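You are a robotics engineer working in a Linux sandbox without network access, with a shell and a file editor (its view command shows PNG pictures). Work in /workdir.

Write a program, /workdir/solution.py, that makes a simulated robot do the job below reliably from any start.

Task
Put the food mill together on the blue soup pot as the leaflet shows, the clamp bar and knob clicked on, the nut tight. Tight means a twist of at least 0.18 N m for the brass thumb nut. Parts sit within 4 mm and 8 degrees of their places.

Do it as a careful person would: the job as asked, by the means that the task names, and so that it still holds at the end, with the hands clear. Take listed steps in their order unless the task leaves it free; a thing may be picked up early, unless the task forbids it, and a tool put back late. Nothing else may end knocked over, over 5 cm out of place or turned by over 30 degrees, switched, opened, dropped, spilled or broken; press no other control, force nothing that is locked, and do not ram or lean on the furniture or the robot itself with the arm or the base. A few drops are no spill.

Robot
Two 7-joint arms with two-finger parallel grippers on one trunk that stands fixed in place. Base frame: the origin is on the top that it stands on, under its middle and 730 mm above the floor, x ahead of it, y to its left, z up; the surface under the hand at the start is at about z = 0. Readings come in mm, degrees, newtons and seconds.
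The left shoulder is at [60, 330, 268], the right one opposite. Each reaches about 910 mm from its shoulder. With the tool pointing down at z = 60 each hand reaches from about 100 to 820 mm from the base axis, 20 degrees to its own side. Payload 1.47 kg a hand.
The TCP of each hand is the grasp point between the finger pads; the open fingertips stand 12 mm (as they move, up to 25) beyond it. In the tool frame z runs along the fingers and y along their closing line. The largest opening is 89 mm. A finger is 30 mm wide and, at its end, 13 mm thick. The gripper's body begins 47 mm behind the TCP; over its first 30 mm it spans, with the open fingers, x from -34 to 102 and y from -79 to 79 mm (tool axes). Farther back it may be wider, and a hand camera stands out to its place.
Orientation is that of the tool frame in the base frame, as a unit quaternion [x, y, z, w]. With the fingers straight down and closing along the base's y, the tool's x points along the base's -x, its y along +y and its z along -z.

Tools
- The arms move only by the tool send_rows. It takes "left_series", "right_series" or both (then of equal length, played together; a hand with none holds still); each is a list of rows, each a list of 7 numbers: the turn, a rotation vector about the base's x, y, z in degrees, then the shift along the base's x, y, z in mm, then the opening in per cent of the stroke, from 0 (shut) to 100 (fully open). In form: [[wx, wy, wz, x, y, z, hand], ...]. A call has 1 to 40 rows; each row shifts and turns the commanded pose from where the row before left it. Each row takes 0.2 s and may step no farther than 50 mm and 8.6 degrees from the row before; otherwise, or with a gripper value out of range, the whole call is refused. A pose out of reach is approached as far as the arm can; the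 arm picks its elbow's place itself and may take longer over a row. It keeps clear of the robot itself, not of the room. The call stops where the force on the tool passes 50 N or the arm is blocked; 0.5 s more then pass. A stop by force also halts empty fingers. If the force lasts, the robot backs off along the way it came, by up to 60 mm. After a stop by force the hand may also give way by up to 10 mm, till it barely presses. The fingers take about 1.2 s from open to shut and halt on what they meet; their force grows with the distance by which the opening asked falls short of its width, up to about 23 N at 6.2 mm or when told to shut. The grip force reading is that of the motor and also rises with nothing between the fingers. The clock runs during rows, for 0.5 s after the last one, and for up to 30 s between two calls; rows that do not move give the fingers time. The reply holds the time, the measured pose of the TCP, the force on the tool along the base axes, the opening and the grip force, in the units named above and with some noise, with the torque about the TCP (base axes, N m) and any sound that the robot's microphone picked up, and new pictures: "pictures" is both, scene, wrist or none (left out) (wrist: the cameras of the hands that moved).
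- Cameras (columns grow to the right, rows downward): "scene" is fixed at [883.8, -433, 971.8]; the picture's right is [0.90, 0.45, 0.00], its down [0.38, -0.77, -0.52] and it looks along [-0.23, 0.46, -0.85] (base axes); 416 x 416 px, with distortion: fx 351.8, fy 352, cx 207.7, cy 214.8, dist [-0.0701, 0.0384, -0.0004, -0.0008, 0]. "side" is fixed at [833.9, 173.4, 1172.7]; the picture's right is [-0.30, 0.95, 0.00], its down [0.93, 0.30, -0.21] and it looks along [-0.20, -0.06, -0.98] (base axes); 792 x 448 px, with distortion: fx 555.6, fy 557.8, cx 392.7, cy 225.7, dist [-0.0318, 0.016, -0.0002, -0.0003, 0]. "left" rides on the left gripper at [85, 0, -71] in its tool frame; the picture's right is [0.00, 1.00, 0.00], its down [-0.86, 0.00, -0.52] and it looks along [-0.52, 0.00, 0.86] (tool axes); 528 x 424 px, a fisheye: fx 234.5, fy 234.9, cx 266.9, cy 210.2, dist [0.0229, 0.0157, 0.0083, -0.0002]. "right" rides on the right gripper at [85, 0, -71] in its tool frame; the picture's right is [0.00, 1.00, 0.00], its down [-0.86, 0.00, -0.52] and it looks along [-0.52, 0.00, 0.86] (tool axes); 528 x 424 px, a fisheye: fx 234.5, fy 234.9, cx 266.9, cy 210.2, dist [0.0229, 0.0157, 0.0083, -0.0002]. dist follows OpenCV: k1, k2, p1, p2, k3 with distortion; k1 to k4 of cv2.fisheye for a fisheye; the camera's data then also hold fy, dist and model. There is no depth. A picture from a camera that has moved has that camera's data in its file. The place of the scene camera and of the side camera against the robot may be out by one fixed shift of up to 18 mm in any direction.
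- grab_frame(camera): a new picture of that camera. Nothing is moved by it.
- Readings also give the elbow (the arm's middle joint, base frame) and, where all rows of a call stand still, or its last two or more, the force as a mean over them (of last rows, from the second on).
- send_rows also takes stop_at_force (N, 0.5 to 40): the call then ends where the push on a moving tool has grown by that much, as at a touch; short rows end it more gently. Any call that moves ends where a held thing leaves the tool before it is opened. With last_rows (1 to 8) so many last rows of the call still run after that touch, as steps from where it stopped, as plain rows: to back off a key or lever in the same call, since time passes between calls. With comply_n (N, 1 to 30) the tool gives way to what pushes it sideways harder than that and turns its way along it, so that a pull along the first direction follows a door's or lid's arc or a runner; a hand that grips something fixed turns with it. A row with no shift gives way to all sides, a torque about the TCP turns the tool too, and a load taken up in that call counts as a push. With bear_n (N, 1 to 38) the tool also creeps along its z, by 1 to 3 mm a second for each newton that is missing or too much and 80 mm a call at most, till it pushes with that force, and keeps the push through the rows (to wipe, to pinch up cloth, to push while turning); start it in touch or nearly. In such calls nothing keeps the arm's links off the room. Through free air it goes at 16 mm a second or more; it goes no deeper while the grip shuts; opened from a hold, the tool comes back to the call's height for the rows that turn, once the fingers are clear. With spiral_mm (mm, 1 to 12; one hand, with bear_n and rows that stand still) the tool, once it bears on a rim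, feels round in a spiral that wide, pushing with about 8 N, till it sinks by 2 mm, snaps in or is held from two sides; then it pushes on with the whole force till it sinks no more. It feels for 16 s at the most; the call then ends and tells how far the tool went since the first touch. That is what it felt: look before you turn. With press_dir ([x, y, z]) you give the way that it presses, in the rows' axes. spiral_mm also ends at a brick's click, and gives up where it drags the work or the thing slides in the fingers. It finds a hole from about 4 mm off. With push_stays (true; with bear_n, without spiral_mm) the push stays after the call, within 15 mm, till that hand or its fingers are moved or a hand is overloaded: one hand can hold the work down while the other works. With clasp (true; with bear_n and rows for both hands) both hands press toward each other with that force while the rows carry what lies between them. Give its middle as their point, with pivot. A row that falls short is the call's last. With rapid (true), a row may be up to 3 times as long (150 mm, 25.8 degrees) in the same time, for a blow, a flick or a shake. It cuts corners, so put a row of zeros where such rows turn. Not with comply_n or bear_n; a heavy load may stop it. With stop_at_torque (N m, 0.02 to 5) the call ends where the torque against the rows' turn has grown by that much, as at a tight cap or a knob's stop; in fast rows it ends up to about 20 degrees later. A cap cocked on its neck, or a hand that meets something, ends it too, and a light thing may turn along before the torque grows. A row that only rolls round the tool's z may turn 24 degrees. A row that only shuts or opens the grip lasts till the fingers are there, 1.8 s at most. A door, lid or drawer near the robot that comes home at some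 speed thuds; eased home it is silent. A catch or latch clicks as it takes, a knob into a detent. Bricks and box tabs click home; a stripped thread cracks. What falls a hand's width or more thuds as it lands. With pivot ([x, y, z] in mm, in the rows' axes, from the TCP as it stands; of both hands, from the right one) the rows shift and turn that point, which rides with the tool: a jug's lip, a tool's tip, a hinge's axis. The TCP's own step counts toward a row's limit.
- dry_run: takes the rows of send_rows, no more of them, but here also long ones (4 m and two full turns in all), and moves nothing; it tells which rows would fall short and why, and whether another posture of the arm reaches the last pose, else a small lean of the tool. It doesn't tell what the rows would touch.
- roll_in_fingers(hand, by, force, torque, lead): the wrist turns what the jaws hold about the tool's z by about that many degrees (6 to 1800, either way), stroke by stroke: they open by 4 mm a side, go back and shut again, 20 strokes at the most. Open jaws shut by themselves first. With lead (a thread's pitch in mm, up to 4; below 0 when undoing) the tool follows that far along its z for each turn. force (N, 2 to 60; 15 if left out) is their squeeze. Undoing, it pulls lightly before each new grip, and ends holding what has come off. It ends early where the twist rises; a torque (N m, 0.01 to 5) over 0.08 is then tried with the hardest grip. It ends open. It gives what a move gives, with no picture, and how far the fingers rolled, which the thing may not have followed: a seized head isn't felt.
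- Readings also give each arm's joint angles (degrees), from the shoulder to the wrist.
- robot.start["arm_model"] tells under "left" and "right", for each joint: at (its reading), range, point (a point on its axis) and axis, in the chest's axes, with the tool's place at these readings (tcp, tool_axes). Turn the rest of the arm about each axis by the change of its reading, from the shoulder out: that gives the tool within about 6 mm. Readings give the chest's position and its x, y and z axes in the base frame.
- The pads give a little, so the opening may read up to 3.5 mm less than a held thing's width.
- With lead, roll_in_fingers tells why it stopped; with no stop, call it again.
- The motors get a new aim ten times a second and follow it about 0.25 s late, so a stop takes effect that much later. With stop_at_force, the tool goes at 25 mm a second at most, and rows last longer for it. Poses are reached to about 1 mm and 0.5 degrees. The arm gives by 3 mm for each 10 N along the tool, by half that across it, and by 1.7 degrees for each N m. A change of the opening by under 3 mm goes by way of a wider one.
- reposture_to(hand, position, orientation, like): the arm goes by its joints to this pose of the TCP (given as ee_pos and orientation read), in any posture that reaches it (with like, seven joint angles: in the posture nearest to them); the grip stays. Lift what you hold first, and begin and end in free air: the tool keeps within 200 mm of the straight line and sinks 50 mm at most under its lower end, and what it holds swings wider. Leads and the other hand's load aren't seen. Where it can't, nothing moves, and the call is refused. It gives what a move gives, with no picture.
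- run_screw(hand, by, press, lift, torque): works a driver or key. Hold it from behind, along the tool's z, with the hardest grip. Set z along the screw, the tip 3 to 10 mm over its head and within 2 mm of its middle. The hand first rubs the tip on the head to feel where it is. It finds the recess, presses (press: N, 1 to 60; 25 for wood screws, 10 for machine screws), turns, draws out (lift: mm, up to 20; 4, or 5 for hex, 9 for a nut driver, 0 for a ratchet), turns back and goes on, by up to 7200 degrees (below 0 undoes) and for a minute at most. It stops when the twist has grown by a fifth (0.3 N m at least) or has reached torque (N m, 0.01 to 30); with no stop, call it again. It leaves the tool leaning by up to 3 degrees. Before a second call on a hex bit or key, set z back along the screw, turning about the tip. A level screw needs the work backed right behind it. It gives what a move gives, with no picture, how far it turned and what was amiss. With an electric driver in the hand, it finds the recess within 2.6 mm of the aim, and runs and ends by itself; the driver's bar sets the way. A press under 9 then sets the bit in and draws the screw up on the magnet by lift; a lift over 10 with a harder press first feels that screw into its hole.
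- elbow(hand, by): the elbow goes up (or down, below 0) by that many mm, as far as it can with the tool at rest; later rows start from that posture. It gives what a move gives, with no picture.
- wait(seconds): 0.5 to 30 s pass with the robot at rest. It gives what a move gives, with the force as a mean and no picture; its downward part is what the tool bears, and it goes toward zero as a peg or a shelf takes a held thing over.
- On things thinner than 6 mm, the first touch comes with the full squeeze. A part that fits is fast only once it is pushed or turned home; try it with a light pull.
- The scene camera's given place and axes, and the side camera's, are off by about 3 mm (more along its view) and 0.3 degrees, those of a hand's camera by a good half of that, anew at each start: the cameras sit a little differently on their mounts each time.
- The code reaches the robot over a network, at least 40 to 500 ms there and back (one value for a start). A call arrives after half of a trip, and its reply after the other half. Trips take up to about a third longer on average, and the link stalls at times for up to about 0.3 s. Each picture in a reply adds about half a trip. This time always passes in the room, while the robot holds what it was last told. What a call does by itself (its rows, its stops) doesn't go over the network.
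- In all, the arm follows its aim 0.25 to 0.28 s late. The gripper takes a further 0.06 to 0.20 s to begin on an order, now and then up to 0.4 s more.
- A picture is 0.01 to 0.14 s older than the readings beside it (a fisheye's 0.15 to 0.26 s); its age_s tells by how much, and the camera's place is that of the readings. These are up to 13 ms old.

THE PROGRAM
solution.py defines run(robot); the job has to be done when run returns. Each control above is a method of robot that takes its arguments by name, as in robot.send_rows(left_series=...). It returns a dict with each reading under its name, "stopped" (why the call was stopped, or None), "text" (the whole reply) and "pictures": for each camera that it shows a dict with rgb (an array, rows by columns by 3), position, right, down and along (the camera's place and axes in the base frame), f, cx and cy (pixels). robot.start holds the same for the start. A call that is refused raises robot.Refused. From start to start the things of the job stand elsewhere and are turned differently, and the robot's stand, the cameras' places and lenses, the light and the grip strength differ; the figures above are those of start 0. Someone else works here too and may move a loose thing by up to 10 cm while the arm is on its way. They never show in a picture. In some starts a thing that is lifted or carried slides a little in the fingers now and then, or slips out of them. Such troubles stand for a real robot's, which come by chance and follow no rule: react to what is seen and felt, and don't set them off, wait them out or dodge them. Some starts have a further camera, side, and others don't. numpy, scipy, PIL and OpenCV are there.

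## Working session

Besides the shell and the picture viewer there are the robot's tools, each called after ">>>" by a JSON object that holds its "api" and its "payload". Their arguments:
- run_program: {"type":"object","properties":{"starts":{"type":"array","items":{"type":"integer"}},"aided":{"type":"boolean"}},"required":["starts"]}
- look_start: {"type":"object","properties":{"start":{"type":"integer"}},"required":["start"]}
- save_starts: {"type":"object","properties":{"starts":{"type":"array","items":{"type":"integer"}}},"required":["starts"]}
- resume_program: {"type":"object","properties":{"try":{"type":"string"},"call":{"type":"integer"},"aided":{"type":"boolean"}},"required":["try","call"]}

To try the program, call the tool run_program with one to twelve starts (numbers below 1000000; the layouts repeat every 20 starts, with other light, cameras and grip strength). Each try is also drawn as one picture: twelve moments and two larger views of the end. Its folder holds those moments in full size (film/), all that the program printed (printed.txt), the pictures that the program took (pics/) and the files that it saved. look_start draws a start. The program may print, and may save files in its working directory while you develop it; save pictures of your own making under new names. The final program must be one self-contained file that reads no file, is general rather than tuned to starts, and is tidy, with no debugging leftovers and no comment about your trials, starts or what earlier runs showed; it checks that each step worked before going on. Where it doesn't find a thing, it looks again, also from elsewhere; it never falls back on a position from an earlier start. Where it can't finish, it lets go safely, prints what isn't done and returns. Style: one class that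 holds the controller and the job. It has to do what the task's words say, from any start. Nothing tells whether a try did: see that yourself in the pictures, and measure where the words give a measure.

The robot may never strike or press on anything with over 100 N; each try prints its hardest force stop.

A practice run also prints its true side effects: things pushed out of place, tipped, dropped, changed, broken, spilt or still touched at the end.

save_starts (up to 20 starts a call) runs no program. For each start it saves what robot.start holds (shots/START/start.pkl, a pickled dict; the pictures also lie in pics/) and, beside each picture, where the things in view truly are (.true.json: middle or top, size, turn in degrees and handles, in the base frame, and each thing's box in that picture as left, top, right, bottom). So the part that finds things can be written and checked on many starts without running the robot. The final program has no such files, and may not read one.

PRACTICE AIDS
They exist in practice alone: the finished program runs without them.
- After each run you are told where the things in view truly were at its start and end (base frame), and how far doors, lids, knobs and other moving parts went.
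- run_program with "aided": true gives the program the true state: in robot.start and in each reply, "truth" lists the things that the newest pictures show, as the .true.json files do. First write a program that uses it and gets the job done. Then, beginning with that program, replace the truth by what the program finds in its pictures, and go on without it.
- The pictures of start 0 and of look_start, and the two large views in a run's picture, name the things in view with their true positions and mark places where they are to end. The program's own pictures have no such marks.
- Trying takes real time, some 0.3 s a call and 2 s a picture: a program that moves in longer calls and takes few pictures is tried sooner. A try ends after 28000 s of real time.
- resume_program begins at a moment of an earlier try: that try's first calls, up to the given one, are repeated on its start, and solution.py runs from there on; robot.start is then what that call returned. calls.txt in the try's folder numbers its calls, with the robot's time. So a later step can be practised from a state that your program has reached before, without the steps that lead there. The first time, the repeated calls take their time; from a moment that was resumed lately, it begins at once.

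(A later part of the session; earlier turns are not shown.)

```bash
cd /workdir; sed -n 661,980p src/e_job.py
```

```text
                return False
            down = self.lower(stations)
            if down and clicks:
                self.press(hand, catches)
            if self.catches >= catches if clicks else down:
                return True
            if not self.holds():
                return False
            self.move(hand, placed(self.tool(hand), (stations[0] @ self.load.grip)[:3, 3]), 6)
        return False

    def sits_right(self, name, views):
        """Measure a part that was put on the mill, and tell whether it is in its place.

        The nut looks alike from both ends, but upside down it doesn't take the thread and sinks onto the crank.
        """
        if name != "hopper":
            self.track(views)
        fits = [fit_edges(MODELS[name], start, views, (2, 2, 2, 3, 3, 3), (6, 4, 2, 2), self.things(name))
                for start in (self.nearest_seat(name, self.poses[name]), self.poses[name])]
        pose, score = max(fits, key=lambda fit: fit[1])
        sunk = name == "nut" and score > GLIMPSED and pose[2, 3] < NUT_DOWN and apart(pose, self.seat(name, 0)) < 10
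        self.poses[name] = pose @ END_FOR_END[name] if sunk else pose
        return score > GLIMPSED and self.in_place(name)

    def attempt(self, name):
        """Pick a part up and put it on the mill, or down for a better grasp; tells whether it is now in its place."""
        if self.in_place(name) and self.sits_right(name, self.over_mill()):
            return True
        plan, catches = self.approach(name), self.catches
        if not plan or not self.pick_up(plan):
            return False
        if not plan.final or not self.fit_on():
            self.set_down(plan.pose if plan.final else plan.goal)
            return False
        self.release()
        tool = self.tool(plan.hand)
        views = self.look_from(plan.hand, tool, self.beside(plan.hand, tool, 60))
        return name in self.poses and (self.sits_right(name, views) or self.catches > catches)

    def secure(self):
        """Press the bar or the knob home with shut fingertips while a catch of theirs doesn't hold."""
        names = [name for name in self.built if name in PRESS_SPOTS]
        for name, spot in 2 * [(name, spot) for name in names[::-1] for spot in PRESS_SPOTS[name]]:
            if self.catches < len(names):
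                views = self.over_mill()
                self.track(views)
                self.measure(name, views)
                hand, touch = self.from_above(carry(self.poses[name], spot) + Z * fingertip(0), yaw_of(self.poses[name]))
                self.set_gap(hand, 0)
                self.travel(hand, shift(z=25) @ touch)
                self.move(hand, shift(z=-4) @ touch, 4, stop_at_force=3)
                self.press(hand, len(names))
                self.move(hand, shift(z=50) @ touch, 12)
        if self.catches < len(names):
            raise RuntimeError(f"the {' or the '.join(names)} won't click home")

    def graspable(self, name, heights):
        pose = squared(name, self.poses[name])
        return self.best_move(name, pose, [(0, pose)], 40, heights=heights).cost < math.inf

    def shut_in(self, name):
        """Whether a part lies so near the pot that the fingers won't get at it beside the mill."""
        pot, order = self.poses["pot"], list(PARTS)
        heights = np.maximum(self.heights(*order[:order.index(name) + 1]), terrain([(MILL, pot)]))
        return apart(self.poses[name], pot) < 170 and not self.graspable(name, heights)

    def make_room(self):
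        """Lay aside the parts that the mill would shut in."""
        for name in 2 * list(PARTS)[1:]:
            if name in self.poses and self.shut_in(name):
                with contextlib.suppress(RuntimeError):
                    plan = self.approach(name)
                    if plan and self.pick_up(plan):
                        self.set_down(plan.goal)
                if self.load:
                    self.set_down(self.load.pose)

    def slide_mill(self, step):
        """Take the hopper by its rim and push the mill, with the pot, along the counter."""
        plan = plan_push(self.poses["hopper"], step, self.arms, self.heights("hopper"))
        if plan.cost == math.inf:
            raise RuntimeError("the mill can't be pushed")
        hand = plan.hand
        self.park(OTHER[hand])
        if self.close_at(hand, plan.grasp, 22) and 2 < self.gap(hand) < 10:
            before = self.tool(hand)
            self.move(hand, shift(*step) @ self.aims[hand], 4, stop_at_force=15)
            for name in self.built[1:]:
                self.poses[name] = shift(*(self.tool(hand) - before)[:2, 3]) @ self.poses[name]
            self.follow_pot()
        self.let_go(hand, 22)
        self.track(self.over_mill())
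        self.follow_pot()

    def make_way(self, name):
        """Push the mill away from a part if that has come to lie too close to it for the fingers."""
        pot, rest = self.poses["pot"], self.heights(name, *self.built)
        away = (pot[:3, 3] - carry(self.poses[name], MODELS[name].middle)) * (1, 1, 0)
        if not 72 < np.linalg.norm(away) < 230 or self.graspable(name, self.heights(name)):
            return
        mill = [(MODELS[each], self.poses[each]) for each in self.built]
        skin, wide = np.vstack([carry(at, model.skin) for model, at in mill]), widened(rest, 10)
        for length, swerve in itertools.product((55, 85), (0, 25, -25, 50, -50, 75, -75)):
            step = carry(turn(Z * (heading(away) + swerve)), X * length)
            heights = np.maximum(rest, terrain([(model, shift(*step) @ at) for model, at in mill]))
            if (self.on_counter(carry(pot, step), 100) and min(headroom(wide, skin + step * share) for share in (0.5, 1)) > -2
                    and self.graspable(name, heights)):
                self.pot_place = pot if self.pot_place is None else self.pot_place
                self.slide_mill(step)
                return

    def bring_back(self):
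        """Push a mill that has made way back to where the pot stood."""
        for _ in range(3):
            if self.pot_place is not None and apart(self.poses["pot"], self.pot_place) > 15:
                self.slide_mill((self.pot_place - self.poses["pot"])[:3, 3] * (1, 1, 0))
        self.pot_place = None

    def put_on(self, name):
        setbacks = 0
        for _ in range(12):
            self.find(name)
            try:
                if self.attempt(name):
                    return
            except RuntimeError:
                setbacks += 1
                if setbacks == 3:
                    raise
                if self.load:
                    self.set_down(self.load.pose)
                elif "hopper" in self.built and name in self.poses:
                    self.make_way(name)
                self.poses.pop(name, None)
        raise RuntimeError(f"the {name} won't go in its place")

    # ---- the nut

    def hold_crank(self, plan):
        """Take the crank's pin between one hand's fingers; tells whether it is there."""
        hand = plan.holder
        self.park(plan.turner)
        self.opening[hand] = 36 / 0.89
        self.travel(hand, plan.hold @ shift(z=-60))
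        if self.move(hand, plan.hold @ shift(z=-8), 5, stop_at_force=3) and self.move(hand, plan.hold, 3, stop_at_force=3):
            self.set_gap(hand, 0)
        self.crank_holder = hand
        return 4 < self.gap(hand) < FORK

    def ease_crank(self):
        """Let the pin settle and keep it in a loose fork: the crank droops on its shaft, and the nut has to draw it level."""
        for gap in (FORK + 8, FORK):
            self.set_gap(self.crank_holder, gap)

    def free_crank(self):
        hand, self.crank_holder = self.crank_holder, None
        self.let_go(hand, 36)

    def reach_nut(self, hand, grasp, roll=0):
        """Lower the open fingers round the nut, ready for a roll of so many degrees; tells whether they got there."""
        self.set_gap(hand, 42)
        self.travel(hand, shift(z=25) @ grasp, onward=[grasp @ turn(Z * roll * share) for share in np.linspace(0.2, 1, 5)])
        if self.move(hand, shift(z=6) @ grasp, 5, stop_at_force=3):
            self.move(hand, grasp, 2, stop_at_force=3)
        return apart(self.tool(hand), grasp) < 3

    def turn_nut(self, hand, grasp, by):
        """Roll the nut in the fingers; gives how far they rolled until the twist rose, or None if it didn't."""
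        rolled = None
        if self.reach_nut(hand, grasp, math.copysign(STROKE, by)):
            self.note(self.robot.roll_in_fingers(hand=hand, by=by, force=15, torque=TWIST, lead=math.copysign(THREAD, by)))
            self.aims[hand] = self.tool(hand)
            slipped_at = re.search(r"slip, at about (\d+\.\d+)", self.reading["text"])
            if "twist at the wrist rose" in self.reading["text"]:
                rolled = self.reading["fingers rolled"]
            elif slipped_at and float(slipped_at[1]) >= LEAST_TWIST:
                rolled = 0
        self.let_go(hand, 42, 25)
        return rolled

    def screw_down(self, plan):
        """Turn the nut until it is seen to be down and has twice met the twist; tells whether it came to that."""
        hand, twists = plan.turner, [None, None]
        for _ in range(10):
            over = placed(plan.twist, carry(self.poses["nut"], Z * 73))
            self.opening[hand] = 100.0
            self.ease_crank()
            views = self.look_from(hand, over @ turn(Z * 80), over)
            if not self.track(views) or not self.measure("nut", views):
                return False
            self.follow_pot()
            stuck, down = None not in twists[-2:], self.poses["nut"][2, 3] < NUT_DOWN
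            if stuck and down and twists[-1] < 60:
                self.nut_tight = True
                self.poses["crank"] = level(self.poses["nut"][:3, 3], yaw_of(self.poses["crank"])) @ inverse(NUT_SEAT)
                self.measure("crank", views)
                return True
            cocked = stuck and not down
            twist = self.turn_nut(hand, placed(plan.twist, carry(self.poses["nut"], Z * 28)), -180 if cocked else 720)
            twists.append(None if cocked else twist)
        return False

    def tighten(self):
        """Turn the nut tight with one hand while the other keeps the crank and its shaft from turning along."""
        wide, failed = widened(terrain(self.fixtures), 30), []
        while len(failed) < 4:
            plan = plan_tightening(self.poses["crank"], self.arms, self.heights(), wide, failed)
            if plan.cost == math.inf:
                break
            tight = self.hold_crank(plan) and self.screw_down(plan)
            self.free_crank()
            if tight:
                return
            failed.append(plan)
            views = self.over_mill()
            self.track(views)
            for name in ("crank", "nut"):
                self.measure(name, views)
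        raise RuntimeError("the nut won't come tight")

    # ---- the whole job

    def inspect(self):
        """Measure the finished mill; gives the shaft's turn to where the leaflet has it."""
        for height in (255, 285, 315):
            views = self.over_mill(height)
            if not (self.track(views) and self.measure("bar", views) and self.measure("crank", views)):
                continue
            crank = self.poses["crank"]
            self.poses["knob"] = crank @ PARTS["knob"].seat
            self.poses["paddle"] = level((*crank[:2, 3], seat_height("paddle")), yaw_of(crank))
            if self.measure("knob", views):
                self.measure_blade(views)
                self.follow_pot()
                return np.mean([wrap(self.yaws("paddle")[0] - yaw_of(self.poses[name])) for name in ("paddle", "crank")])
        raise RuntimeError("the finished mill can't be made out")

    def true_up(self):
        """Take the mill by its tight nut, slide it to the middle of the pot and set the crank square.

        The closing fingers turn the nut a little, by the same each time, which the next turn allows for.
        """
        astray, allowance = self.inspect(), 0
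        for _ in range(4):
            if self.centred(1.8) and abs(astray) < 2.5:
                break
            hand, grasp = self.from_above(carry(self.poses["nut"], Z * 28), yaw_of(self.poses["crank"]))
            if self.reach_nut(hand, grasp):
                self.set_gap(hand, 0)
                goal = level((*self.poses["pot"][:2, 3], grasp[2, 3]), yaw_of(grasp @ DOWN) + astray + allowance) @ DOWN
                self.move(hand, shift(*unit(self.off_centre("hopper")) * -SHAFT_PLAY) @ goal, 2, stop_at_force=12)
                self.move(hand, goal, 2, stop_at_force=12)
                self.poses["crank"] = self.poses["crank"] @ turn(Z * astray)
            self.let_go(hand, 42, 25)
            astray = self.inspect()
            allowance += astray
        bar = inverse(self.poses["hopper"]) @ self.poses["bar"]
        if not self.centred(3.5) or abs(astray) > 5 or apart(bar, BAR_SEAT) > 3.5 or not self.in_place("knob"):
            raise RuntimeError("the mill doesn't sit true on the pot")

    def build(self):
        for nearer in (0, 120, -90):
            views = self.survey(nearer)
            if self.map_counter(views):
                break
        else:
            raise RuntimeError("the counter can't be made out")
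        self.take_stock(views)
        self.find("pot")
        self.built.append("pot")
        self.make_room()
        for name in PARTS:
            self.put_on(name)
            self.built.append(name)
            self.failed_grasps.clear()
            self.secure()
            print(f"The {name} is on.")
            self.bring_back()
            if name == "nut":
                self.tighten()
                print("The nut is tight.")
        self.true_up()
        self.secure()

    def finish(self):
        """Put down what is held and take both hands away."""
        regardless = contextlib.suppress(RuntimeError, self.robot.Refused)
        with regardless:
            if self.load:
                self.set_down(self.load.pose)
        with regardless:
            if self.load:
                self.release()
            if self.crank_holder:
                self.free_crank()
        for hand in HANDS:
            with regardless:
                self.park(hand)

    def run(self):
        try:
            self.build()
            print("The food mill is put together.")
        except (RuntimeError, self.robot.Refused) as error:
            undone = [f"putting the {name} on" for name in PARTS if name not in self.built]
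            undone += ["tightening the nut"] * (not self.nut_tight) + ["setting the mill true"]
            print(f"Stopped: {error}. Not done: {', '.join(undone)}.")
        if self.counter is not None:
            self.finish()


def run(robot):
    FoodMillJob(robot).run()
```

```bash
cd /workdir; cat t56.py; echo ------; cat t61.py; echo ------; cat debug.py; echo -----; cat dev.py; echo ----; cat src/b_models.py
```

```text
from dev import *
import cProfile,pstats
for call in (322,):
    J=restore('035_start42',call)
    print(desc(J.poses['nut']),J.built)
    for P in (J.poses['nut'], level((620,-350,0))):
        J.poses['nut']=P@END_FOR_END['nut']
        t=time.time(); pr=cProfile.Profile(); pr.enable(); p=J.plan('nut'); pr.disable()
        print(call,desc(P),f'{time.time()-t:.1f}s', p and (p.hand,p.final,round(p.cost,1),p.grip[:3,3],round(angle_between(p.grip[:3,2],-Z)),desc(p.goal),'leans',round(angle_between((p.pose@p.grip)[:3,2],-Z)),round(angle_between((p.goal@p.grip)[:3,2],-Z))))
        if p:
            pstats.Stats(pr).sort_stats('cumtime').print_stats(12)
            J.poses['nut']=p.goal; t=time.time(); p=J.plan('nut')
            print('    then',f'{time.time()-t:.1f}s', p and (p.hand,p.final,round(p.cost,1),p.grip[:3,3],round(angle_between(p.grip[:3,2],-Z))))
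------
from dev import *
from multiprocessing import Pool
def work(a):
    run,name,rest,seed=a
    rng=np.random.default_rng(seed)
    import re
    tr=open(f'runs/{run}/trace.txt').read()
    call=int(re.search(r'#(\d+) APPROACH '+name,tr)[1])
    J=restore(run,call); m=MODELS[name]
    at=carry(J.poses[name],m.middle); floor=terrain(J.fixtures[1:3])[cells(at[None])][0]
    J.poses[name]=level((*at[:2],floor),rng.uniform(0,360))@marks(m,turn(rest))[0]
    out=f'{run} {name} {rest} at {at[:2]}'
    for k in range(4):
        t=time.time(); p=J.plan(name)
        out+=f'\n     {time.time()-t:.0f}s '+('None' if not p else f"{p.hand} {p.final} {p.cost:.1f} w{p.width} p{angle_between(p.grip[:3,2],-Z):.0f} leans {angle_between((p.pose@p.grip)[:3,2],-Z):.0f} {angle_between((p.goal@p.grip)[:3,2],-Z):.0f} -> {desc(p.goal)}")
        if not p or p.final or tilt_of(p.goal)<70: break
        J.poses[name]=p.goal
    print(out,flush=True)
runs=['035_start45','035_start48','035_start50','035_start52','035_start58','036_start11']
jobs=[(r,n,rest,i) for i,r in enumerate(runs) for n,rest in (('crank',Y*-168),('bar',X*180),('bar',X*90))]
with Pool(2) as P: P.map(work,jobs,1)
------


import pickle, time, traceback, builtins
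np.set_printoptions(precision=1, suppress=True, linewidth=200)
LOG = SimpleNamespace(calls=0, looks=[], truth={}, job=None, f=open('trace.txt', 'w'), wall=999, j1=999, elbows=0, notes=[], leaf=None)
def desc(T): return f"{T[:3,3]} y{yaw_of(T):.1f} t{tilt_of(T):.1f}"
def say(*a): builtins.print(f"{LOG.job.reading['time_s']:.0f}s #{LOG.calls}", *a, file=LOG.f, flush=True)
def print(*a):
    say('>>', *a)
    if 'is on' not in a[0]: builtins.print(*a)
def versus(name, pose):
    t = LOG.truth.get(name)
    if not t or pose is None: return ''
    return f"[err {carry(pose, MODELS[name].middle) - t['centre']} y{t['yaw']:.0f} t{t['tilt']}]"
def wrapm(name, after):
    f = getattr(FoodMillJob, name)
    def g(self, *a, **k):
        LOG.job = self
        r = f(self, *a, **k); after(self, r, *a, **k); return r
    setattr(FoodMillJob, name, g)
def _note(s, r, reply):
    LOG.calls += 1
    for t in reply.get('truth') or []:
        key = {'arm': 'crank'}.get(t['name'].split()[-1], t['name'].split()[-1]); old = LOG.truth.get(key); LOG.truth[key] = t
        if old and key not in ('board', 'shaker') and not (s.load and s.load.name == key) and key not in s.built[1:] and np.abs(np.subtract(old['centre'], t['centre'])).max() > 4 and key != getattr(LOG, 'last', 0):
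            say('   MOVED', key, old['centre'], t['centre'], t['tilt'])
    if s.load: LOG.last = s.load.name
    if s.counter is not None: LOG.wall = min(LOG.wall, s.counter[1, 3] + 603 - reply['left_elbow'][1])
    LOG.j1 = min(LOG.j1, reply['left_joint angles'][0])
    for l in reply['text'].split('\n'):
        if 'so far' in l and l not in LOG.notes: LOG.notes.append(l); say('   !!', l[:200], np.round(s.joints('left')), np.round(s.joints('right')))
        if not l.startswith(("time_s", "left_", "right_", "chest")) and not l.endswith("as far as the arm can: row 1") and not l.startswith(("fingers rolled", "strokes", "stopped: the twist")) and 'allow a turn' not in l and 'so far' not in l and 'as much as was asked' not in l: say('   !', l[:230])
wrapm('note', _note)
def _shots(s, r, hands):
    for hand, p, tool, gap in r:
        LOG.looks.append(dict(call=LOG.calls, hand=hand, png=cv2.imencode('.png', p['rgb'])[1], pic={k: v for k, v in p.items() if k != 'rgb'}, tool=tool, gap=gap,
                              poses=dict(s.poses), built=list(s.built), load=s.load and dict(vars(s.load)), truth=dict(LOG.truth), ruled=list(s.false_sightings),
                              tools={h: s.tool(h) for h in HANDS}))
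wrapm('shots', _shots)
wrapm('search', lambda s, r, name, views, around=None, floor=4: say('search', name, f'{r[1]:.2f}', floor > 50 and floor or '', r[0] is not None and desc(r[0]), versus(name, r[0])) if around is not None or s.built else None)
wrapm('approach', lambda s, p, name: say('APPROACH', name, p and f"{p.hand} final={p.final} cost {p.cost:.1f} w{p.width} gap {p.gap} grip {p.grip[:3,3]} pitch {angle_between(p.grip[:3,2],-Z):.0f} goalyaw {yaw_of(p.goal):.0f} j {np.round(s.reading[p.hand+'_joint angles']).astype(int)}"))
wrapm('pick_up', lambda s, r, p: say('pick_up', r, 'gap', s.gap(p.hand)))
_mg = FoodMillJob.measure_grip
def mg(s, view):
    g = s.load.grip; r = _mg(s, view); d = inverse(s.load.grip) @ g
    say('  grip', r, 'moved(tool)', (inverse(s.load.grip) - inverse(g))[:3, 3], rotation_of(d), LOG.scores, 'gap', s.gap(s.load.hand), versus(s.load.name, s.held_pose())); return r
FoodMillJob.measure_grip = mg
_fe, _ft = fit_edges, fit_together
def fit_together(things, *a, **k):
    r = _ft(things, *a, **k); LOG.score = r[1]; LOG.scores = getattr(LOG, 'scores', [])[-3:] + [round(r[1], 2)]; return r
_tr = FoodMillJob.track
def tr(s, views):
    p = s.poses['pot']; r = _tr(s, views)
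    say('  track', r, LOG.scores[-1:], (s.poses['pot'] - p)[:3, 3], versus('pot', s.poses['pot'])); return r
FoodMillJob.track = tr
wrapm('measure', lambda s, r, name, views: say('  measure', name, r, LOG.scores[-3:] if name in ('paddle', 'crank') else LOG.scores[-1:], desc(s.poses[name]), versus(name, s.poses[name])))
_mv = FoodMillJob.move
def mv(s, hand, pose, step=20, **k):
    r = _mv(s, hand, pose, step, **k)
    if 'stop_at_force' in k and (not r or apart(s.tool(hand), pose) > 2.5):
        say('    guarded', r, 'left', (s.tool(hand) - pose)[:3, 3], 'F', s.reading[hand + '_wrist_force'], s.load and 'part ' + desc(s.held_pose()))
    return r
FoodMillJob.move = mv
wrapm('lower', lambda s, r, stations: say('lower', r, desc(s.held_pose()), 'aim', desc(stations[-1])))
wrapm('sits_right', lambda s, r, name, views: say('SITS', name, r, LOG.scores[-2:], desc(s.poses[name]), 'off', (inverse(s.seat(name, 0)) @ s.poses[name])[:3, 3], versus(name, s.poses[name])))
wrapm('survey', lambda s, r, *a: say('survey', a))
wrapm('set_down', lambda s, r, *a: say('set down'))
wrapm('hold_crank', lambda s, r, p: say('HOLD', r, p.holder, f'{p.cost:.1f}', 'gap', s.gap(p.holder), np.round(s.joints(p.holder))))
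wrapm('turn_nut', lambda s, r, hand, grasp, by: say('turn_nut', by, r, 'holder F', s.reading[s.crank_holder + '_wrist_force']))
_run = run
def run(robot):
    try:
        _run(robot)
    except Exception:
        builtins.print(traceback.format_exc()[-500:]); say(traceback.format_exc())
    j = LOG.job
    say('END', j.built, f'cpu {time.process_time():.0f} elbow-wall {LOG.wall:.0f} j1 {LOG.j1} steps {LOG.elbows}')
    pickle.dump(dict(looks=LOG.looks, mounts=j.mounts, chromas=j.chromas, counter=j.counter, fixtures=[p for _, p in j.fixtures], poses=j.poses), open('log.pkl', 'wb'))
def _insp(s, r):
    t = LOG.truth
    say('INSPECT', -s.off_centre('hopper')[:2], -s.off_centre('crank')[:2], f'{r:.1f}', *(['true', np.subtract(t['pot']['centre'], t['disc']['centre'])[:2] if 'disc' in t else '', 'nut', np.subtract(t['pot']['centre'], t['nut']['centre'])[:2], [t[k]['yaw'] for k in ('hopper', 'paddle', 'crank')]] if t else []))
wrapm('inspect', _insp)

_se = FoodMillJob.steer_elbow
def se(s, hand, poses):
    c, j = LOG.calls, s.joints(hand); _se(s, hand, poses)
    if LOG.calls > c: LOG.elbows += LOG.calls - c; say('    steer', hand, LOG.calls - c, np.round(j), '->', np.round(s.joints(hand)))
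FoodMillJob.steer_elbow = se
wrapm('shut_in', lambda s, r, name: r and say('SHUT IN', name))
wrapm('slide_mill', lambda s, r, step: say('SLID', step, desc(s.poses['hopper']), desc(s.poses['pot']), versus('pot', s.poses['pot']), LOG.truth.get('pot', {}).get('centre'), LOG.truth.get('hopper', {}).get('yaw')))
wrapm('measure_blade', lambda s, r, views: say('  blade', f"{yaw_of(s.poses['paddle']):.1f}", versus('paddle', s.poses['paddle'])))

def rel():
    t = LOG.truth
    if not t: return ''
    return f"p{t['paddle']['yaw']:.0f} c-p{wrap(t['crank']['yaw']-t['paddle']['yaw']):+.0f} n-p{wrap(t['nut']['yaw']-t['paddle']['yaw']):+.0f} nz{t['nut']['centre'][2]} cz{t['crank']['centre'][2]} ct{t['crank']['tilt']} pt{t['paddle']['tilt']} h{t['hopper']['yaw']}"
_tn = FoodMillJob.turn_nut
def tn(s, hand, grasp, by):
    say('NUT before', rel()); return _tn(s, hand, grasp, by)
FoodMillJob.turn_nut = tn
wrapm('screw_down', lambda s, r, plan: say('NUT done', r, rel()))
wrapm('true_up', lambda s, r: say('NUT end', rel()))
-----
import glob,pickle,json,sys,time
import numpy as np
np.set_printoptions(precision=2,suppress=True,linewidth=170)
for _f in sorted(glob.glob('/workdir/src/*.py')): exec(compile(open(_f).read(),_f,'exec'))
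def L(run,n): return pickle.load(open(f'/workdir/runs/{run}/{n}.pkl','rb'))
def campose(p):
    T=np.eye(4); M=np.array([p['right'],p['down'],p['along']]).T; u,_,vt=np.linalg.svd(M); T[:3,:3]=u@vt; T[:3,3]=p['position']; return T
def sheet(ims,cols,out='/workdir/v/a.png'):
    ims=[np.clip(i,0,255).astype(np.uint8) for i in ims]
    ims=[np.repeat(i[...,None],3,2) if i.ndim==2 else i for i in ims]
    while len(ims)%cols: ims.append(np.zeros_like(ims[0]))
    cv2.imwrite(out,np.vstack([np.hstack(ims[i:i+cols]) for i in range(0,len(ims),cols)])[...,::-1])
def overlay(view,items,n=400,others=(),pad=8,label=None,dots=True):
    px=[]
    for m,pose in items:
        p,_=visible_edges(m,carry(inverse(pose),view.camera[:3,3])); p=carry(pose,p)
        px.append(project(view,p[in_sight(view,p,others)]))
    allp=px[0] if len(px[0]) else project(view,carry(items[0][1],items[0][0].skin))
    lo,hi=allp.min(0),allp.max(0); c=(lo+hi)/2; h=(hi-lo).max()/2+pad; s=n/(2*h)
    M=np.array([[s,0,-(c[0]-h)*s],[0,s,-(c[1]-h)*s]])
    im=np.clip(cv2.warpAffine(view.rgb,M,(n,n),flags=cv2.INTER_CUBIC),0,255).astype(np.uint8)
    for q,col in zip(px,[(0,255,0),(0,255,255),(255,0,255)]*5):
        for u in (q-(c-h))*s if dots else []: cv2.circle(im,(int(u[0]*16),int(u[1]*16)),14,col,-1,cv2.LINE_AA,4)
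    if label: cv2.putText(im,label,(4,16),0,0.5,(255,255,0),1)
    return im
def desc(T): return f"{T[:3,3]} yaw {yaw_of(T):.1f} tilt {tilt_of(T):.1f}"
def nominal():
    M=np.eye(4); a=math.radians(31.125)
    M[:3,:3]=np.array([[0,1,0],[-math.cos(a),0,-math.sin(a)],[-math.sin(a),0,math.cos(a)]]).T; M[:3,3]=[85.15,0,-70.25]; return M
def pert(M,x): return placed(turn(x[3:6])@M,M[:3,3]+x[:3])
def joint(views,setup,x,sig,reaches=(8,4,2,2)):
    """setup(x)-> list of (model,pose,view index,camera pose). generic GN"""
    x=np.array(x,float); x0=x.copy(); prior=np.diag(1/np.square(sig))
    for reach in reaches:
        base=setup(x); alt=[setup(x+0.01*e) for e in np.eye(len(x))]; F=[]
        for k,(m,T,i,C) in enumerate(base):
            views[i].camera=C; e=edge_evidence(m,T,views[i],reach,())
            if not e: continue
            rel=inverse(C)@T@shift(*m.middle); D=[]
            for a in alt:
                d=inverse(rel)@inverse(a[k][3])@a[k][1]@shift(*m.middle); D.append(np.r_[d[:3,3],rotation_of(d)]/0.01)
            F.append((e[0]@np.array(D).T,*e[1:]))
        J,pl,st,sh=(np.concatenate(i) for i in zip(*F)); ch=np.zeros(len(x))
        for w in np.geomspace(reach/2,max(reach/5,.6),8):
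            be=st*np.exp(-.5*((pl-(J@ch)[:,None])/w)**2); ma=be.sum(1)+1e-9
            W=J.T*(sh*ma/(ma+.25))/(6*w*w+2); ch=np.linalg.solve(W@J+prior,W@((be*pl).sum(1)/ma)-prior@(x-x0))
        x+=ch
    sc=(st*np.exp(-.5*((pl-(J@ch)[:,None])/.8)**2)).max(1)@sh/sh.sum()
    return x,sc,np.sqrt(np.diag(np.linalg.inv(W@J+prior)))
def hough(views,T,rr,zz,res=0.25,arc=(0,360),per=False):
    rs=np.arange(*rr,res); zs=np.arange(*zz,res)[::-1]; ang=np.radians(np.linspace(*arc,72,endpoint=False)); out=[]
    R_,Z_=np.meshgrid(rs,zs)
    for v in views:
        acc=np.zeros(R_.shape)
        for a in ang:
            P=np.stack([R_*np.cos(a),R_*np.sin(a),Z_],-1); u=project(v,carry(T,P)); t=unit(project(v,carry(T,P+.1*np.array([-np.sin(a),np.cos(a),0])))-u)
            gx,gy=(sample(s,u) for s in v.slopes); g=np.linalg.norm(-gx*t[...,1:]+gy*t[...,:1],axis=-1); gt=np.linalg.norm(gx*t[...,:1]+gy*t[...,1:],axis=-1)
            acc+=np.clip(np.minimum(g,.12)-gt,0,None)
        out.append(acc/len(ang))
    im=np.mean(out,0); return im,rs,zs
def showh(im,rs,zs,s=8,step=5):
    k=s*(rs[1]-rs[0]); o=cv2.applyColorMap(np.clip(cv2.resize(im,None,fx=k,fy=k,interpolation=cv2.INTER_CUBIC)/im.max()*255,0,255).astype(np.uint8),cv2.COLORMAP_INFERNO)[...,::-1].copy()
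    for r in range(int(np.ceil(rs[0]/step))*step,int(rs[-1])+1,step): cv2.putText(o,str(r),(int((r-rs[0])*s),10),0,.35,(0,255,0)); o[::3,int((r-rs[0])*s)]=90
    for z in range(int(np.ceil(zs[-1]/step))*step,int(zs[0])+1,step): cv2.putText(o,str(z),(0,int((zs[0]-z)*s)),0,.35,(0,255,0)); o[int((zs[0]-z)*s),::3]=90
    return o
def peaks(im,rs,zs,n=8):
    m=(im==cv2.dilate(im,np.ones((7,7)))); i,j=np.nonzero(m); o=np.argsort(-im[i,j])[:n]
    return [(round(rs[j[k]],2),round(zs[i[k]],2),round(im[i[k],j[k]],3)) for k in o]
from scipy.spatial import cKDTree
def alledges(m,eye): return np.vstack([m.points]+[lathe_edges(b,eye,m.step)[0] for b in m.lathes])
def joint(views,setup,x,sig,reaches=(8,4,2,2),others=()):
    x=np.array(x,float); x0=x.copy(); prior=np.diag(1/np.square(sig))
    for reach in reaches:
        base=setup(x); alt=[setup(x+0.05*e) for e in np.eye(len(x))]; F=[]
        for k,(m,T,i,C) in enumerate(base):
            v=views[i]; v.camera=C; e=edge_evidence(m,T,v,reach,others)
            if not e: continue
            eye=carry(inverse(T),C[:3,3]); P,_=visible_edges(m,eye); P=P[in_sight(v,carry(T,P),others)]
            rel=inverse(C)@T; D=[]
            for a in alt:
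                m2=a[k][0]; Q=P
                if m2 is not m:
                    A=alledges(m2,eye); Q=A[cKDTree(A).query(P)[1]]
                    Q=np.where(np.linalg.norm(Q-P,axis=1,keepdims=True)>0.3,P,Q)
                D.append(((carry(inverse(rel)@inverse(a[k][3])@a[k][1],Q)-P)*e[0][:,:3]).sum(1)/0.05)
            F.append((np.array(D).T,*e[1:]))
        J,pl,st,sh=(np.concatenate(i) for i in zip(*F)); ch=np.zeros(len(x))
        for w in np.geomspace(reach/2,max(reach/5,.6),8):
            be=st*np.exp(-.5*((pl-(J@ch)[:,None])/w)**2); ma=be.sum(1)+1e-9
            W=J.T*(sh*ma/(ma+.25))/(6*w*w+2); ch=np.linalg.solve(W@J+prior,W@((be*pl).sum(1)/ma)-prior@(x-x0))
        x+=ch
    sc=(st*np.exp(-.5*((pl-(J@ch)[:,None])/.8)**2)).max(1)@sh/sh.sum()
    return x,sc,np.sqrt(np.diag(np.linalg.inv(W@J+prior)))
import functools
def cached(f):
    g=functools.lru_cache(None)(lambda t:f(*t)); return lambda x:g(tuple(np.round(x,5)))
class Fake:
    Refused=KeyError
    def __init__(s,n): s.start=pickle.load(open(f'/workdir/shots/{n%20}/start.pkl','rb'))
def survey(s):
    P=pickle.load(open(glob.glob(f'/workdir/runs/01[01]_start{s}/survey.pkl')[0],'rb'))
    if s in(2,18): P=P[:6]
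    J=FoodMillJob(Fake(s)); shots=[(p['hand'],p,p['tool'],p['gap']) for p in P]; J.calibrate(shots); V=[J.view_of(*x) for x in shots]
    T={}
    for p in P:
        for t in p['truth']: T[{'arm':'crank'}.get(t['name'].split()[-1],t['name'].split()[-1])+(('L' if t['centre'][1]>100 else 'R') if 'board' in t['name'] else '')]=t
    return J,V,T
def logviews(run,pred):
    D=L(run,'log'); out=[]
    for l in D['looks']:
        if pred(l):
            p=dict(l['pic'],rgb=cv2.imdecode(l['png'],1)); v=add_colours(make_view(p,l['tool'],D['mounts'][l['hand']],l['gap']),D['chromas'][l['hand']]); v.l=l; out.append(v)
    return D,out
def restore(run,call):
    D=L(run,'log'); l=[x for x in D['looks'] if x['call']<=call][-1]
    J=FoodMillJob(Fake(int(run.split('start')[1]))); J.counter=D['counter']; J.mounts=D['mounts']; J.chromas=D['chromas']
    J.fixtures=[(MODELS[n],p) for n,p in zip(('leaflet','board','board','fittings'),D['fixtures'])]
    J.poses=dict(l['poses']); J.built=list(l['built']); J.l=l; J.D=D; tools=dict(l['tools']); J.tool=lambda h:tools[h]; J.tools=tools; J.aims=dict(tools)
    return J
def setup(J):
    J.wall=J.counter[1,3]+585; lf=carry(J.fixtures[0][1],MODELS['leaflet'].points)
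    for a in J.arms.values(): a.ridge=lf[lf[:,2]>190]
_restore=restore
def restore(run,call):
    J=_restore(run,call); setup(J); return J
----


# --------------------------------------------------------------------------------------- models

RED, BRASS, GREY, WOOD, BUSY = range(6, 11)
AROUND = range(0, 360, 15)


def fingertip(gap):
    """How far the fingertips stand beyond the TCP at this opening."""
    return math.sqrt(55.3 ** 2 - (gap / 2 - 9) ** 2) - 30.2


def finger_outline():
    """Edges of the open fingers, in the tool's frame."""
    y, z = 44.6, fingertip(88.85)
    lines = [[(-12, y, z), (12, y, z)], [(-15.1, y, z - 3), (-15.1, y, z - 28)],
             [(15.2, y + 6.8, z - 2), (15.2, y + 6.8, z - 10)], [(15.2, y + 2.5, z - 1.1), (15.2, y + 5.8, z - 1.1)]]
    return solid(lines=[np.array(line) * (1, side, 1) for line in lines for side in (1, -1)], step=0.7)


def finger_boxes(gap, margin=0.0):
    y, z = gap / 2, fingertip(gap)
    half = [box((-15, 15), (y, y + 7), (z - 44, z)), box((-15, 15), (y + 7, y + 14), (z - 44, z - 13)),
            box((-19, 19), (y + 1, y + 24), (-47, z - 40))]
    return [np.sort(b * (1, side, 1), axis=0) + np.array([[-margin], [margin]]) for b in half for side in (1, -1)]


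def blade(radius, count):
    """Points of the paddle's blade, which rises anticlockwise from the paddle's x axis."""
    angle = np.radians(np.linspace(0, 330.5, count))
    return np.c_[radius * np.cos(angle), radius * np.sin(angle), 2 + 3.4 * angle]


def turned(yaws, *rests):
    return [turn(Z * yaw) @ turn(rest) for rest in rests or [(0, 0, 0)] for yaw in yaws]


def kind(model, rests, colour=None, patch=lambda skin: skin):
    """Give a model the ways it may lie, and the colour that a patch of its skin shows."""
    model.rests, model.colour, model.patch = rests, colour, patch(model.skin)
    return model


UPRIGHT = turned([0])
MODELS = {
    "counter": kind(solid(lines=[[(-400, -603, 0), (0, -603, 0), (0, 603, 0), (-400, 603, 0)]], step=8),
                    turned(np.arange(-3, 3.1, 0.5))),
    "leaflet": kind(solid(boxes=[box((-0.5, 0), (-211, 211), (0, 302))], step=6),
                    turned(np.arange(-24, 24.1, 1.5), Y * -29.4), GREY, lambda skin: skin[skin[:, 2] < 45]),
    "board": kind(solid(boxes=[box((-139, 139), (-149.5, 149.5), (0, 8.5))], step=6),
                  turned(range(0, 180, 2)), WOOD, lambda skin: skin[skin[:, 2] > 8]),
    "fittings": kind(solid([rod(5.4, 9, 29, shift(-64, 75))],
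                           [box((104.5, 115.5), (-45.5, 45.5), (9, 14))]), UPRIGHT),
    "pot": kind(solid([lathe([(0, 0), (70.1, 0), (70.6, 88.8), (66.9, 88.4), (66.8, 5.5), (0, 5.5)])], step=3),
                UPRIGHT, GREY, lambda skin: skin[skin[:, 2] > 88]),
    "hopper": kind(solid([lathe([(52.7, 0), (62, 0), (67, 19), (77.9, 19), (77.9, 21.5), (69.5, 21.5), (84.6, 68.6),
                                 (82.6, 70.8), (61.2, 2), (52.7, 2)]),
                          lathe([(0, 96), (7.5, 96), (9.5, 112), (9.5, 158), (5.5, 166), (0, 166)],
                                shift(z=47.5) @ turn(Y * 90))],
                         [box((80, 96), (-8, 8), (46, 50))], step=3),
                   turned(range(0, 360, 6)), RED, lambda skin: skin[skin[:, 0] > 100]),
    "disc": kind(solid([rod(58.4, 0, 3), lathe([(0, 3), (5.8, 3), (5.8, 23), (4, 25.7), (0, 25.7)])], step=2),
                 UPRIGHT + turned(AROUND[::2], Y * 10, Y * 159), GREY),
    "paddle": kind(solid([rod(13, 10, 31), rod(6.25, 31, 88),
                          lathe([(0, 101.3), (3, 101.3), (3, 111.2), (1.7, 112.7), (0, 112.7)])],
                         [box((-3.8, 3.8), (-3.8, 3.8), (88, 101.3))], [[(13, 0, 2), *blade(54, 121), (11.3, -6.4, 21.6)]],
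                         [blade(radius, 2 * radius) for radius in range(16, 54, 4)]),
                   turned(AROUND[::2], Y * 0, Y * 18, Y * -18, X * 18, X * -18) + turned(AROUND, Y * 116, Y * -116),
                   GREY, lambda skin: skin[skin[:, 2] < 25]),
    "spring": kind(solid([tube(7.4, 9.4, 1, 29)], step=1), UPRIGHT + turned(AROUND[:12], Y * 90), BUSY),
    "bar": kind(solid([tube(7.5, 13.7, 9.5, 30.3)],
                      [box(sorted((9 * side, 90 * side)), (-10.7, 10.7), (10, 15.6)) for side in (1, -1)]
                      + [box(sorted((87 * side, 90 * side)), (-10.2, 10.2), (0, 10)) for side in (1, -1)]),
                turned(range(0, 180, 5), X * 0, X * 180) + turned(range(0, 360, 6), X * 90), RED),
    "crank": kind(solid([lathe([(0, 3.5), (3.9, 3.5), (3.9, 28.2), (2.6, 29.7), (0, 29.7)], shift(62))],
                        [box((-11, 4.5), (4.5, 11), (0, 13.8)), box((4.5, 11), (-4.5, 11), (0, 13.8)),
                         box((-4.5, 11), (-11, -4.5), (0, 13.8)), box((-11, -4.5), (-11, 4.5), (0, 13.8)),
                         box((11, 71.6), (-8, 8), (0, 3.5))], step=1),
                  turned(range(0, 360, 10), Y * 0, Y * 14, Y * -14, X * 25, X * -25, X * 90, X * -90, Y * -168), GREY),
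    "nut": kind(solid([lathe([(3.15, 0), (13.2, 0), (13.2, 14.9), (12.7, 15.6), (3.15, 15.6)])], step=1),
                UPRIGHT + turned(AROUND[::3], Y * 30) + turned(AROUND[:12], Y * 90), BRASS),
    "knob": kind(solid([lathe([(0, 0), (9, 0), (12.1, 10.6), (12.9, 22.3), (11.9, 33.1), (5.3, 37.7), (0, 38)])], step=1),
                 UPRIGHT + turned(AROUND, Y * 90), RED),
}
BLADE_ENDS = solid(lines=[[(13, 0, 2), (54, 0, 2)], [blade(54, 2)[1], (11.3, -6.4, 21.6)]], step=1)
MILL, ROUND = solid([rod(91, 0, 146)], step=3), ("disc", "spring", "nut", "knob")
END_FOR_END = {name: shift(z=length) @ turn(X * 180) for name, length in (("spring", 30), ("nut", 15.6), ("knob", 39))}
MOUNT = shift(85.15, 0, -70.25) @ turn(Y * -31.125) @ turn(Z * 90)
```

```bash
cd /workdir; cat src/a_geometry.py
```

```text
"""Put the food mill together on the blue soup pot.

Lengths are in mm and angles in degrees. A pose is a 4 x 4 matrix. Every part has a small solid
model, whose pose is found by fitting the model's edges to the hand cameras' pictures.
"""
import contextlib
import functools
import itertools
import math
import re
from types import SimpleNamespace

import cv2
import numpy as np
from scipy.spatial.distance import cdist
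from scipy.spatial.transform import Rotation

# ---------------------------------------------------------------------------------------- poses

X, Y, Z = np.eye(3)


def unit(v):
    return v / (np.linalg.norm(v, axis=-1, keepdims=True) + 1e-12)


def shift(x=0.0, y=0.0, z=0.0):
    pose = np.eye(4)
    pose[:3, 3] = x, y, z
    return pose


def turn(vector):
    """The pose that turns by a rotation vector."""
    pose = np.eye(4)
    pose[:3, :3] = cv2.Rodrigues(np.radians(np.asarray(vector, float)))[0]
    return pose


def inverse(pose):
    return np.linalg.inv(pose)


def carry(pose, points):
    return np.asarray(points, float) @ pose[:3, :3].T + pose[:3, 3]


def rotation_of(pose):
    return Rotation.from_matrix(pose[:3, :3]).as_rotvec(degrees=True)


def placed(pose, position):
    """The same orientation at another position."""
    pose = pose.copy()
    pose[:3, 3] = position
    return pose


def heading(vector):
    return math.degrees(math.atan2(vector[1], vector[0]))


def wrap(angle, period=360.0):
    return (angle + period / 2) % period - period / 2


def angle_between(a, b):
    return math.degrees(math.acos(np.clip(unit(a) @ unit(b), -1, 1)))


def tilt_of(pose):
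    return angle_between(pose[:3, 2], Z)


def swing(a, b):
    """The shortest turn from direction a to direction b."""
    axis = np.cross(a, b)
    if np.linalg.norm(axis) < 1e-9:
        axis = np.cross(a, X if abs(a[0]) < 0.9 else Y)
    return turn(unit(axis) * angle_between(a, b))


def yaw_of(pose):
    return heading((swing(pose[:3, 2], Z) @ pose)[:3, 0])


def level(position, yaw=0.0):
    return placed(turn(Z * yaw), position)


def levelled(pose, pivot):
    """The pose stood upright about one of its own points."""
    return level(carry(pose, pivot), yaw_of(pose)) @ shift(*-pivot)


def apart(a, b):
    return float(np.linalg.norm(a[:3, 3] - b[:3, 3]))


def askew(a, b):
    return float(np.linalg.norm(rotation_of(a @ inverse(b))))


def midway(a, b):
    return placed(turn(rotation_of(b @ inverse(a)) / 2) @ a, (a + b)[:3, 3] / 2)


# --------------------------------------------------------------------------------------- solids


def lathe(profile, frame=shift()):
    """A solid of revolution from an anticlockwise (r, z) outline, about the frame's z."""
    start = np.array(profile, float)
    end = np.roll(start, -1, axis=0)
    normal = unit((end - start) @ np.array([[0.0, -1.0], [1.0, 0.0]]))
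    return SimpleNamespace(frame=frame, back=inverse(frame), start=start, end=end, normal=normal)


def rod(radius, bottom, top, frame=shift()):
    return lathe([(0, bottom), (radius, bottom), (radius, top), (0, top)], frame)


def tube(bore, radius, bottom, top):
    return lathe([(bore, bottom), (radius, bottom), (radius, top), (bore, top)])


def box(xs, ys, zs):
    return np.array([xs, ys, zs], float).T


def solid(lathes=(), boxes=(), lines=(), sheet=(), step=1.5):
    """A model: solids of revolution, boxes, further edges as polylines, and points of a thin sheet."""
    segments = [(a, b) for line in lines for a, b in zip(line[:-1], line[1:])]
    for low, high in boxes:
        corners = [np.where(pick, high, low) for pick in itertools.product((0, 1), repeat=3)]
        segments += [(a, b) for a, b in itertools.combinations(corners, 2) if np.sum(a != b) == 1]
    points, tangents = [np.zeros((0, 3))], [np.zeros((0, 3))]
    for a, b in segments:
        a, b = np.array(a, float), np.array(b, float)
        points.append(between(a, b, step))
        tangents.append(np.tile(unit(b - a), (len(points[-1]), 1)))
    model = SimpleNamespace(lathes=list(lathes), boxes=list(boxes), step=step,
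                            points=np.vstack(points), tangents=np.vstack(tangents))
    model.skin = np.vstack([surface(model, min(2.5 * step, 4)), *sheet])
    model.middle = (model.skin.min(axis=0) + model.skin.max(axis=0)) / 2
    model.radius = np.linalg.norm(model.skin - model.middle, axis=1).max()
    return model


def between(a, b, step):
    count = max(1, round(np.linalg.norm(b - a) / step))
    return a + (b - a) * ((np.arange(count) + 0.5) / count)[:, None]


def ring(radius, z, step):
    """Points and tangents of a circle about the z axis."""
    angle = np.linspace(0, 2 * np.pi, max(8, round(2 * np.pi * radius / step)), endpoint=False)
    cos, sin = np.cos(angle), np.sin(angle)
    return np.c_[radius * cos, radius * sin, z + 0 * cos], np.c_[-sin, cos, 0 * cos]


def lathe_edges(body, eye, step):
    """The creases and outlines of a solid of revolution as seen from eye."""
    eye = carry(body.back, eye)
    reach, bearing = math.hypot(eye[0], eye[1]) + 1e-9, math.atan2(eye[1], eye[0])
    points, tangents = [], []
    for i, ((r0, z0), (r1, z1), normal) in enumerate(zip(body.start, body.end, body.normal)):
        if r0 > 0:
            circle, along = ring(r0, z0, step)
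            before = body.normal[i - 1]
            if before @ normal > 0.8:
                sight = np.c_[circle[:, :2] @ eye[:2] / r0 - r0, eye[2] - circle[:, 2]]
                outline = (sight @ before) * (sight @ normal) < 0
                circle, along = circle[outline], along[outline]
            points.append(circle)
            tangents.append(along)
        if normal[0] > 1e-6:
            cos = (r0 + normal[1] / normal[0] * (z0 - eye[2])) / reach
            for angle in (bearing - math.acos(cos), bearing + math.acos(cos)) if abs(cos) < 1 else ():
                out = np.array([math.cos(angle), math.sin(angle), 0.0])
                a, b = out * (r0 + 0.02) + Z * z0, out * (r1 + 0.02) + Z * z1
                points.append(between(a, b, step))
                tangents.append(np.tile(unit(b - a), (len(points[-1]), 1)))
    return carry(body.frame, np.vstack(points)), np.vstack(tangents) @ body.frame[:3, :3].T


def hidden(model, points, eye):
    """Which of the points the model hides from eye (all in the model's frame)."""
    result = np.zeros(len(points), bool)
    length = np.linalg.norm(eye - points, axis=1, keepdims=True)
    with np.errstate(all="ignore"):
        for low, high in model.boxes:
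            way = (eye - points) / length
            t0, t1 = (low + 0.02 - points) / way, (high - 0.02 - points) / way
            enter = np.maximum(np.minimum(t0, t1).max(axis=1), 0)
            result |= np.minimum(np.maximum(t0, t1).min(axis=1), length[:, 0]) > enter + 0.3
        for body in model.lathes:
            p = carry(body.back, points)
            way = (carry(body.back, eye) - p) / length
            (r0, z0), (r1, z1) = body.start.T, body.end.T
            z1 = np.where(z1 == z0, z0 + 1e-3, z1)
            slope = (r1 - r0) / (z1 - z0)
            r, dr = r0 + slope * (p[:, 2:] - z0), slope * way[:, 2:]
            a = (way[:, :2] ** 2).sum(axis=1, keepdims=True) - dr * dr
            b = (p[:, :2] * way[:, :2]).sum(axis=1, keepdims=True) - r * dr
            c = (p[:, :2] ** 2).sum(axis=1, keepdims=True) - r * r
            root = np.sqrt(b * b - a * c)
            for t in ((-b - root) / a, (-b + root) / a):
                share = (p[:, 2:] + t * way[:, 2:] - z0) / (z1 - z0)
                result |= ((t > 0.5) & (t < length) & (share > 0) & (share < 1) & (r0 + r1 > 0)).any(axis=1)
    return result


def visible_edges(model, eye):
    parts = [(model.points, model.tangents)] + [lathe_edges(body, eye, model.step) for body in model.lathes]
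    points, tangents = np.vstack([p for p, _ in parts]), np.vstack([t for _, t in parts])
    seen = ~hidden(model, points, eye)
    return points[seen], tangents[seen]


def distance(model, points):
    """The distance of points from the model's surface, below zero inside a box."""
    result = np.full(len(points), np.inf)
    for low, high in model.boxes:
        out = np.maximum(low - points, points - high)
        result = np.minimum(result, np.linalg.norm(np.maximum(out, 0), axis=1) + np.minimum(out.max(axis=1), 0))
    for body in model.lathes:
        p = carry(body.back, points)
        flat = np.c_[np.hypot(p[:, 0], p[:, 1]), p[:, 2]][:, None] - body.start
        edge = body.end - body.start
        share = np.clip((flat * edge).sum(axis=2) / (edge * edge).sum(axis=1), 0, 1)
        result = np.minimum(result, np.linalg.norm(flat - share[..., None] * edge, axis=2).min(axis=1))
    return result


def surface(model, step):
    """Points spread over the model's surface."""
    points = [model.points[::max(1, round(step / model.step))]]
    for low, high in model.boxes:
        axes = [np.linspace(a, b, 2 + int((b - a) / step)) for a, b in zip(low, high)]
        grid = np.stack(np.meshgrid(*axes), axis=-1).reshape(-1, 3)
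        points.append(grid[((grid == low) | (grid == high)).any(axis=1)])
    for body in model.lathes:
        for a, b in zip(body.start, body.end):
            points += [carry(body.frame, ring(r, z, step)[0]) for r, z in [a, *between(a, b, step)] if r > 0]
    return np.vstack(points)
```

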